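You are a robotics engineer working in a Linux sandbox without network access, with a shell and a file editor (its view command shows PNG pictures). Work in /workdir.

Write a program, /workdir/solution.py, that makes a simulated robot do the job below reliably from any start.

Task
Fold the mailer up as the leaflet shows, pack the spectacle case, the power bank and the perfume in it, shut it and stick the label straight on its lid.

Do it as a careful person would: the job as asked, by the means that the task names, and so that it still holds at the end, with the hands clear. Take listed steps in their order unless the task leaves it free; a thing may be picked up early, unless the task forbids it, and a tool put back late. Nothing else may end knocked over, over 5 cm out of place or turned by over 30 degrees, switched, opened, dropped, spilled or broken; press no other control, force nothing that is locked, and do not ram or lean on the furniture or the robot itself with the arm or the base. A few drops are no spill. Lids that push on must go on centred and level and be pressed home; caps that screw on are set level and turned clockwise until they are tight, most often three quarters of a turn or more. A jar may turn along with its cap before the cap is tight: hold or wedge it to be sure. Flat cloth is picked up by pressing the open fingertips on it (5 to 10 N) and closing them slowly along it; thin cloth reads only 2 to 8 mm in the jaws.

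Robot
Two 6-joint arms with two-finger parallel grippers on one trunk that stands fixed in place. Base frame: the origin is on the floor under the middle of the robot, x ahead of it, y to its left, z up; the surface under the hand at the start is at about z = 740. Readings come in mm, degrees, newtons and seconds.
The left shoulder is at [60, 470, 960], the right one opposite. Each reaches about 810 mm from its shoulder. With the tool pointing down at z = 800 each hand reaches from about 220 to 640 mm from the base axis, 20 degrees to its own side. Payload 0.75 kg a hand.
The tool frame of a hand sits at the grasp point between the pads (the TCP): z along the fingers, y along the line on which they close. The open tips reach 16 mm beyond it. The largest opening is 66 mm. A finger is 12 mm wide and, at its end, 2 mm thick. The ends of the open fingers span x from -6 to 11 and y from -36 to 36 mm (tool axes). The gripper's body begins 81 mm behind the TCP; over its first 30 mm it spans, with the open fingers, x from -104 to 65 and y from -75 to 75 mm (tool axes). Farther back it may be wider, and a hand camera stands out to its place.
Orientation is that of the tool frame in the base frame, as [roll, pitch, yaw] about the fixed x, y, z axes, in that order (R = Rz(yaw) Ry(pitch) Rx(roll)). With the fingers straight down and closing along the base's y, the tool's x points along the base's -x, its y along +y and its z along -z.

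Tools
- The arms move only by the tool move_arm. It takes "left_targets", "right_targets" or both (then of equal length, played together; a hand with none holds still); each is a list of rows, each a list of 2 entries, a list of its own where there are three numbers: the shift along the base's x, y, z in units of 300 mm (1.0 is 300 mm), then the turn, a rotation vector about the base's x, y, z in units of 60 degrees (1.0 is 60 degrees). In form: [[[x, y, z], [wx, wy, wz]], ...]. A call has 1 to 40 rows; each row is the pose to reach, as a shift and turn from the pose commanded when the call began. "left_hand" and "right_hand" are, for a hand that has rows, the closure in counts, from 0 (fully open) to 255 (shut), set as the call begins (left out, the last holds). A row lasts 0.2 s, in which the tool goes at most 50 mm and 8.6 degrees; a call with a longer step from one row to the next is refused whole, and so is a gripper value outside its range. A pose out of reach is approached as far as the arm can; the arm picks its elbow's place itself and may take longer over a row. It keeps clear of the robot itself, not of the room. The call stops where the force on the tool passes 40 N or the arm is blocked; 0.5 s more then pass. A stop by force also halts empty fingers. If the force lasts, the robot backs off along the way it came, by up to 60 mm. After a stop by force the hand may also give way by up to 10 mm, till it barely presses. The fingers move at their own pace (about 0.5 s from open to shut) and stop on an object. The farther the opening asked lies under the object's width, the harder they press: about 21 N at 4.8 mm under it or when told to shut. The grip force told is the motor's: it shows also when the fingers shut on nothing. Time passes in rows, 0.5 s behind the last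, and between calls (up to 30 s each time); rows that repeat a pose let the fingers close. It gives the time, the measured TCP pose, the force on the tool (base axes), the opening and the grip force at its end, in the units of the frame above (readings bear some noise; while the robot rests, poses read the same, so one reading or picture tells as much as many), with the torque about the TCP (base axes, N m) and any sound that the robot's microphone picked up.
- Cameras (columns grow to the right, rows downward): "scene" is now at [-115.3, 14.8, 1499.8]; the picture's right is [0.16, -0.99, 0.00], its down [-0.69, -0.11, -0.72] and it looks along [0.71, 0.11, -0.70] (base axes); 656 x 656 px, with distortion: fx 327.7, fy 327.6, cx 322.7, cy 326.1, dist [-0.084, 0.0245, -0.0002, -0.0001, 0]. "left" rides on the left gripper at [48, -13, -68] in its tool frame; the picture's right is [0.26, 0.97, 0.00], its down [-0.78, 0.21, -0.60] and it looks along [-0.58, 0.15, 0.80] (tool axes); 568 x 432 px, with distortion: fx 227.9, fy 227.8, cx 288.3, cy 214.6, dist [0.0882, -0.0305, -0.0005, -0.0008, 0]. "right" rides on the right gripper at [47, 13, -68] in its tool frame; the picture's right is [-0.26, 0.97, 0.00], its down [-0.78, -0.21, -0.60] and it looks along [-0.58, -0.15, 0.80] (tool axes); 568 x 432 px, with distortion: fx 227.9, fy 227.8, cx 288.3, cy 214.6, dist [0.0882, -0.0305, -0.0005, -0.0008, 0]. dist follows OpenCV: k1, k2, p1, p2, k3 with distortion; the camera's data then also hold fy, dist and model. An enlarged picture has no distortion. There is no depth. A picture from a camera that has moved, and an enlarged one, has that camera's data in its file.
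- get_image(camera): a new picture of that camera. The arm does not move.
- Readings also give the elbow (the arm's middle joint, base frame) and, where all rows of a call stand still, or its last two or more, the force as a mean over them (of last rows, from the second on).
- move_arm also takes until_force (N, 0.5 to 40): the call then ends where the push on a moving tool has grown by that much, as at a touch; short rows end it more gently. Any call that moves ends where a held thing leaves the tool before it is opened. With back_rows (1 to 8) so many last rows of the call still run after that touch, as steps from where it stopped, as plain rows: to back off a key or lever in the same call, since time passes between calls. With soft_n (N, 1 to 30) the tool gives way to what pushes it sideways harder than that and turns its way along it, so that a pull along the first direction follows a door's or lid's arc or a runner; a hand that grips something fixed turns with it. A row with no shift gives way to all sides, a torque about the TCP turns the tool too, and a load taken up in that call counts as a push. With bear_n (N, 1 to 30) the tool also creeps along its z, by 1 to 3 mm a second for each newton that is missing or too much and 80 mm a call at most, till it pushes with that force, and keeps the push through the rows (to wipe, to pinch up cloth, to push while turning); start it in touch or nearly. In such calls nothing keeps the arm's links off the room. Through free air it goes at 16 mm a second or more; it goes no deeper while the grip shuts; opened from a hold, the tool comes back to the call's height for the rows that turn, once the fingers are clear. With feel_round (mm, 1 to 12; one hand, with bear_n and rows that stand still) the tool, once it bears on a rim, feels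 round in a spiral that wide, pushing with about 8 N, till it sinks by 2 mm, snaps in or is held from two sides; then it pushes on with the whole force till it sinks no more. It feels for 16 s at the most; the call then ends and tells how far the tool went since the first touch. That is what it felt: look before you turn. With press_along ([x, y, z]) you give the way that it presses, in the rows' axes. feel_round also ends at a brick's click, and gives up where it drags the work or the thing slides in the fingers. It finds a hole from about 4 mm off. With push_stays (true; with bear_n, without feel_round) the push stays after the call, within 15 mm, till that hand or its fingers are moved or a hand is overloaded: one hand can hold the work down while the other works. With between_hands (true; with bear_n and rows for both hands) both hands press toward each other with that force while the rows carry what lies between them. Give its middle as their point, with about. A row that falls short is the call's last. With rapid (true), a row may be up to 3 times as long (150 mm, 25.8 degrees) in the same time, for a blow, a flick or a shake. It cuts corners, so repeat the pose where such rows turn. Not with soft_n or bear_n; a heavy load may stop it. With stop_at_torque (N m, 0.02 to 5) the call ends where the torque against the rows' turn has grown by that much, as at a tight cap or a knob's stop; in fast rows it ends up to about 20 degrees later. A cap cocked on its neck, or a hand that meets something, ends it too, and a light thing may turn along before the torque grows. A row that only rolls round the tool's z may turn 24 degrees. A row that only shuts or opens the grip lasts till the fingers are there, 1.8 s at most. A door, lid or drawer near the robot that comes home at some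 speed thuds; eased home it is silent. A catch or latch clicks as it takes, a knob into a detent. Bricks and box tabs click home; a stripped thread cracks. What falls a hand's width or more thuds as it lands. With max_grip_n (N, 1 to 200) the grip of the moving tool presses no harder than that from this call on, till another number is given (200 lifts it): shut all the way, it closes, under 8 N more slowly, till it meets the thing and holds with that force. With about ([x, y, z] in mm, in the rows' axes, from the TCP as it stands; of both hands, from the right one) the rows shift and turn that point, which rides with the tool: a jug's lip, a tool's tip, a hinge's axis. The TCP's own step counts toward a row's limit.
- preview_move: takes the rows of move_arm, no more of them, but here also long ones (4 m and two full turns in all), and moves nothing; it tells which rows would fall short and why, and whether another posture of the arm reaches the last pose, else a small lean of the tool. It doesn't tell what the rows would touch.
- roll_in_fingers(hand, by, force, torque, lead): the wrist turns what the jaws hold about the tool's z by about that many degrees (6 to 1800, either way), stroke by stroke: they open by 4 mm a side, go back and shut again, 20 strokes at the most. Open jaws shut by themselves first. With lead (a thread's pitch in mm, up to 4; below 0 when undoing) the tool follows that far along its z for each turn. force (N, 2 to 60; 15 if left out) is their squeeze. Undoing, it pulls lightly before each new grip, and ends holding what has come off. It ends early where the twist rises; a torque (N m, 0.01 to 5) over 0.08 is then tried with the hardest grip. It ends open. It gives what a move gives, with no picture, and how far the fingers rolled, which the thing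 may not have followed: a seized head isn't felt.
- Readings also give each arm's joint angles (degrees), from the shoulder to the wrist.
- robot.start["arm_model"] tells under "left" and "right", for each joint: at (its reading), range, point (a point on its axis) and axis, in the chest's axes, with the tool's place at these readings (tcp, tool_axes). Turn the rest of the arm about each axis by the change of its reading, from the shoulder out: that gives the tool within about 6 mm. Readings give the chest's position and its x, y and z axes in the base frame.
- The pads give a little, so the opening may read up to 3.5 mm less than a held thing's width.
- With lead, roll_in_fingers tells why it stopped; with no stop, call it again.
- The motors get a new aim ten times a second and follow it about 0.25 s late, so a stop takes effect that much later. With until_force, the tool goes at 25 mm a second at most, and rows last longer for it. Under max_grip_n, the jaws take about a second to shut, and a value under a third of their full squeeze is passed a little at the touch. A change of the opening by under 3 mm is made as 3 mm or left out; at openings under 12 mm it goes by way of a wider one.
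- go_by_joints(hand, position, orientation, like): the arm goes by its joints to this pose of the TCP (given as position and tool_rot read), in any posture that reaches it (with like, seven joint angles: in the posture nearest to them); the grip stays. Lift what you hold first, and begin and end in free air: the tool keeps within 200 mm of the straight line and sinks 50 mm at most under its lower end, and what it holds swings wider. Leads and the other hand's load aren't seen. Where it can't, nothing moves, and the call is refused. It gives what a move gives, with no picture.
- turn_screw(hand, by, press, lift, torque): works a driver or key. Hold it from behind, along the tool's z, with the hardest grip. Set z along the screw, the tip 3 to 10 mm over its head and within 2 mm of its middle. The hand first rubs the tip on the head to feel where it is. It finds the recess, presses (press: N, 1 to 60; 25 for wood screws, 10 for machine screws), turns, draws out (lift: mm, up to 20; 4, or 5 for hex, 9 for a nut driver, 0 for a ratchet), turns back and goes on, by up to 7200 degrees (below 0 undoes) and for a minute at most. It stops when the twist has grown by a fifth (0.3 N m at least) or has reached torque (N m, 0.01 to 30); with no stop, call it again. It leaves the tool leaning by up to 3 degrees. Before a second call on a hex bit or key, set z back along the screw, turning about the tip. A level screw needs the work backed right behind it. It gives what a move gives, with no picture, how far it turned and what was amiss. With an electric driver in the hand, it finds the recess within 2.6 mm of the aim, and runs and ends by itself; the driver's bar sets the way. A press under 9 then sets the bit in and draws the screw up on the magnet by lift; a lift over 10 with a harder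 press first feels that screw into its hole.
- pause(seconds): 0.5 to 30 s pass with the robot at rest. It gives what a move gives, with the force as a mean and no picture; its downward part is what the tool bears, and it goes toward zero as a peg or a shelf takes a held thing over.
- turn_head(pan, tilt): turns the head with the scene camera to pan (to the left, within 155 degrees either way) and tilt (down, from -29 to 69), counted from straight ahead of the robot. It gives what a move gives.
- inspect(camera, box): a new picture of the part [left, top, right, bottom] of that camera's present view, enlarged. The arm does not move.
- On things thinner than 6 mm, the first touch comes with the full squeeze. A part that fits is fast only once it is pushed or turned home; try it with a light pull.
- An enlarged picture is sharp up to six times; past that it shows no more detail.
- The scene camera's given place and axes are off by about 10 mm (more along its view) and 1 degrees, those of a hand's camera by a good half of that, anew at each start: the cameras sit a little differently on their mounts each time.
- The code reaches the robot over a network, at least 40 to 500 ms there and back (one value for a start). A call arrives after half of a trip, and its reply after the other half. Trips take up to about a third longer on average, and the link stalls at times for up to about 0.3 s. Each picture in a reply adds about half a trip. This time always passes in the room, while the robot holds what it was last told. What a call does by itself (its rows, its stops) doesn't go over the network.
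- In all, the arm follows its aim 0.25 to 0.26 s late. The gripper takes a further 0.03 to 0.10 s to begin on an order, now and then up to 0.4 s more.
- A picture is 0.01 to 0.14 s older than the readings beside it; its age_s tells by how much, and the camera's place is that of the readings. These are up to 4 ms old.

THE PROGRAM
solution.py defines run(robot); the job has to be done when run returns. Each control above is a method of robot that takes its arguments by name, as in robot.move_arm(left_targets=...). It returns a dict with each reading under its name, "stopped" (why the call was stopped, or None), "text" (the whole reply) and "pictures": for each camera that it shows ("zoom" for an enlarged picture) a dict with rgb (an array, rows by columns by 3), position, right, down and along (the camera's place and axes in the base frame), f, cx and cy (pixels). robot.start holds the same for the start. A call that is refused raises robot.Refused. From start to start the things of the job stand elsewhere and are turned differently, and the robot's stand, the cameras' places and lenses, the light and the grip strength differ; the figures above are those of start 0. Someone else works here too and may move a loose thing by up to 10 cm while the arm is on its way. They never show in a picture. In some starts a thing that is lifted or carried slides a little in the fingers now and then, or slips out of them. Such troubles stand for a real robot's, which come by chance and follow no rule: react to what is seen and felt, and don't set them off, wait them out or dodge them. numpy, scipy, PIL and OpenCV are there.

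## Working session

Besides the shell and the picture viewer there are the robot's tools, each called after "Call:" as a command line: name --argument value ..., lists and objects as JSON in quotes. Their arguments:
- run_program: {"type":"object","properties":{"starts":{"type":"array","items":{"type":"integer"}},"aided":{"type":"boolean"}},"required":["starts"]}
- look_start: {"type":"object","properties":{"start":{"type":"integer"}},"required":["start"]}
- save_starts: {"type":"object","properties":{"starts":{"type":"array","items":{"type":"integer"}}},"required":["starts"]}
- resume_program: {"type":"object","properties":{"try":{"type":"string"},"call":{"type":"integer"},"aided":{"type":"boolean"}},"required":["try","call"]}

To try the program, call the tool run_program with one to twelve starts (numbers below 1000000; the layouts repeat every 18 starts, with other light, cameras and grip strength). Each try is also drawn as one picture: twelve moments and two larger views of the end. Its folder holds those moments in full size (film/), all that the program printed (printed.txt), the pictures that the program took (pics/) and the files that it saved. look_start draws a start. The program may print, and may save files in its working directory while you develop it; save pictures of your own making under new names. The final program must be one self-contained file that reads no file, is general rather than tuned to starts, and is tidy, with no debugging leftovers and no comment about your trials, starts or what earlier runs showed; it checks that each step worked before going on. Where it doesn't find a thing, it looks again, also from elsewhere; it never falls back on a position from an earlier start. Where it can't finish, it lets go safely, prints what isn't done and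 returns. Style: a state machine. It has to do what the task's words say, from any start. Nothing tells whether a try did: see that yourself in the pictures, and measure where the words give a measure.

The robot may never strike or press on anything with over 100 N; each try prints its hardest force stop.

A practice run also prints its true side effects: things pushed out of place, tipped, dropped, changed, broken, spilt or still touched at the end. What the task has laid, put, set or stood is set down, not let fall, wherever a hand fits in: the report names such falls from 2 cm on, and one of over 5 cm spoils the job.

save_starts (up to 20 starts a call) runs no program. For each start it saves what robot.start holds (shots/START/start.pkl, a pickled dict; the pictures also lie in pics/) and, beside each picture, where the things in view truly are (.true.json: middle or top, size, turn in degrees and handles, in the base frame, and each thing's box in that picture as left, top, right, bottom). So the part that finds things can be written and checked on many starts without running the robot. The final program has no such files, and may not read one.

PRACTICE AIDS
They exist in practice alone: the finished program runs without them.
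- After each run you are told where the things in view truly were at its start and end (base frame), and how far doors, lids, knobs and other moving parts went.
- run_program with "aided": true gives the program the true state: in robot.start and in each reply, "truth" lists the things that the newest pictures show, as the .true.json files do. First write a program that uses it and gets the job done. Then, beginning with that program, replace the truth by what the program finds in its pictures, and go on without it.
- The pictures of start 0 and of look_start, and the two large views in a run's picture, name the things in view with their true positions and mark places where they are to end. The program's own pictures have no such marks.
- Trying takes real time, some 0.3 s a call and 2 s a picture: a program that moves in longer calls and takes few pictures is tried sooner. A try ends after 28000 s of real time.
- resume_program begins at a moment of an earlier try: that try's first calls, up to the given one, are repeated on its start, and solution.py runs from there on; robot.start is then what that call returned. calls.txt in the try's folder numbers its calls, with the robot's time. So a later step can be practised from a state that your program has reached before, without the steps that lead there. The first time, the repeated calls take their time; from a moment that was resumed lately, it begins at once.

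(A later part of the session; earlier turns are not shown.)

View /workdir/pics/v.png

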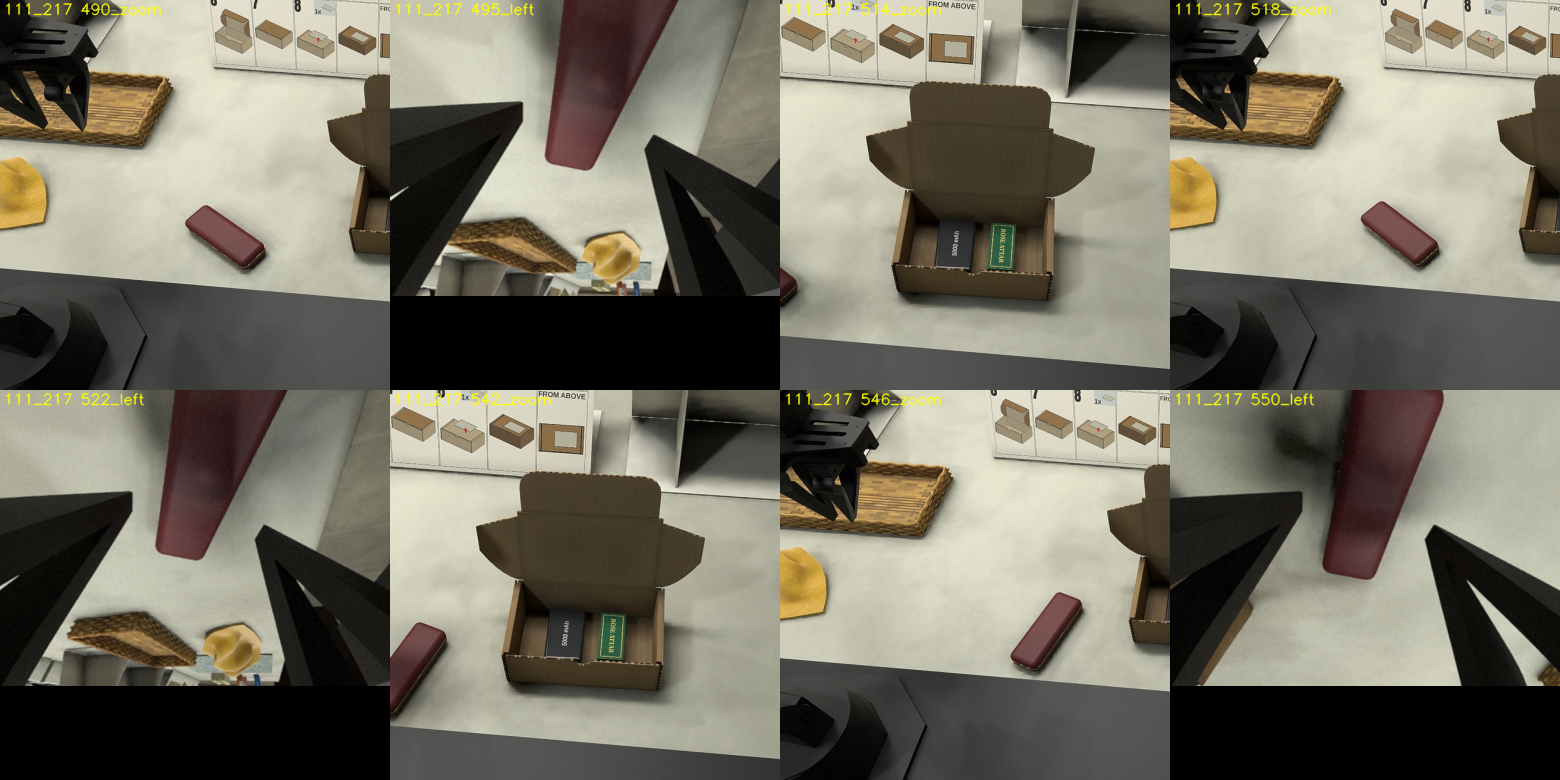

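```bash
cd /workdir; echo "--- comments"; grep -n "#" solution.py | grep -v "# -----" | cut -c1-170; echo "--- suspicious"; grep -n -i -E "\b(trial|debug|earlier run|start [0-9]+|run [0-9]+|todo|dev)\b|open\(|pickle|np\.load|imread|imwrite|\"truth\"|sleep" solution.py; echo "--- prints"; grep -n "print(" solution.py; tail -5 solution.py; python3 -m pyflakes solution.py 2>&1 | head
```

```text
--- comments
96:JOINT_LAG = vec(0.1, 0.7, 0.4, 0.2, 0.2, 0.22)       # degrees by which a moving joint trails its command
97:JOINT_GIVE = vec(0.8, 0.215, 0.27, 0.5, 0.27, 1.0)   # degrees by which it gives for each N m
159:        self.errors = np.zeros(17)      # joint zeros (6), shoulder shift (3) and tilt (2), camera shift (3) and turn (3)
160:        self.way = np.zeros(6)          # the way that each joint went last, -1 to 1
161:        self.sag = vec(0, 0.17, 0.17, 0.7, 0.6, 0)      # degrees by which a joint sinks for each N m of weight
163:        self.push = np.zeros(3)         # the force that the fingertips are told to exert
641:# Each panel of the left half: its parent, the flat way from its crease outward, the crease's distance that way, and its
642:# flat outline. Panels whose outline begins on the middle line span both halves.
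662:PLATFORM = vec(182, 836)        # how far ahead and how high the platform under the arms reaches
939:FINGER = vec(0, 34, 16)     # the tip of the open gripper's working finger
940:# The hand as boxes in the tool's axes: lower and upper fingers, rail, motor, camera and wrist.
1014:# Where each hand looks at the blank from: fingertip x, y, z by the blank's axes; heading, lean and roll of the left hand.
1028:        self.covers = {}        # the corners, in the mailer's axes, of what lies in it or on it
1183:EAR_SEATED = 92.0               # the back wall's angle when its ears stand on the base
1184:RIM = 64.4                      # the height of the mailer's walls
1185:INNER = FINGER * [1, -1, 1]     # the tip of the other finger
1195:        self.holding = dict.fromkeys(HANDS)     # the part of the mailer that each hand has hold of
1290:    # The back wall
1307:    # The front wall
1357:    # The ears
1389:    # The side walls
1525:# Each of the goods: its colour, its size and the radius of its edges; the middle of its underside in the mailer and its
1526:# axes there; and the ways to hold it (which way round the hand is, and its pitch along the thing), which all keep the
1527:# hand off the lid.
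1534:DEPTH = 14      # how far the fingertips reach below the top of a thing
1546:        self.taken = {}     # for a hand that carries a thing, the pose at which it took it
1708:TUCK_SET = 46.0     # the angle that the tuck keeps once it has been creased
1709:LID_STEEP = 30.0    # a lid that rests farther forward sinks too soon while the tuck is led in
1838:STRIP = 100 / 3                 # the label bends across its length, at about each third
1841:LAYING_TURN = 2.4               # degrees by which a label that lies flat is turned from how it looked while it hung
1842:RAILING = -680                  # how far to the right a hand may go
2034:# Where the mailer is to stand for each stage (x, y, turn), and the zones round it (x from, x to, y from, y to, in its
2035:# axes) that its flaps and the hands then need.
2044:# What a state does; and after trouble: the creases to look at, the part that a hand keeps hold of lest the mailer tip
2045:# over, and the state in which to go on, if another.
--- suspicious
--- prints
2322:                print(f"Could not {self.step}: {trouble}.")
2328:                    print("Stopped. Not done: " + ", ".join(rest[:-1]) + ".")
2330:        print("The mailer is folded, packed, shut and labelled.")
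        print("The mailer is folded, packed, shut and labelled.")


def run(robot):
    Job(robot).run()
python3.13: No module named pyflakes
```

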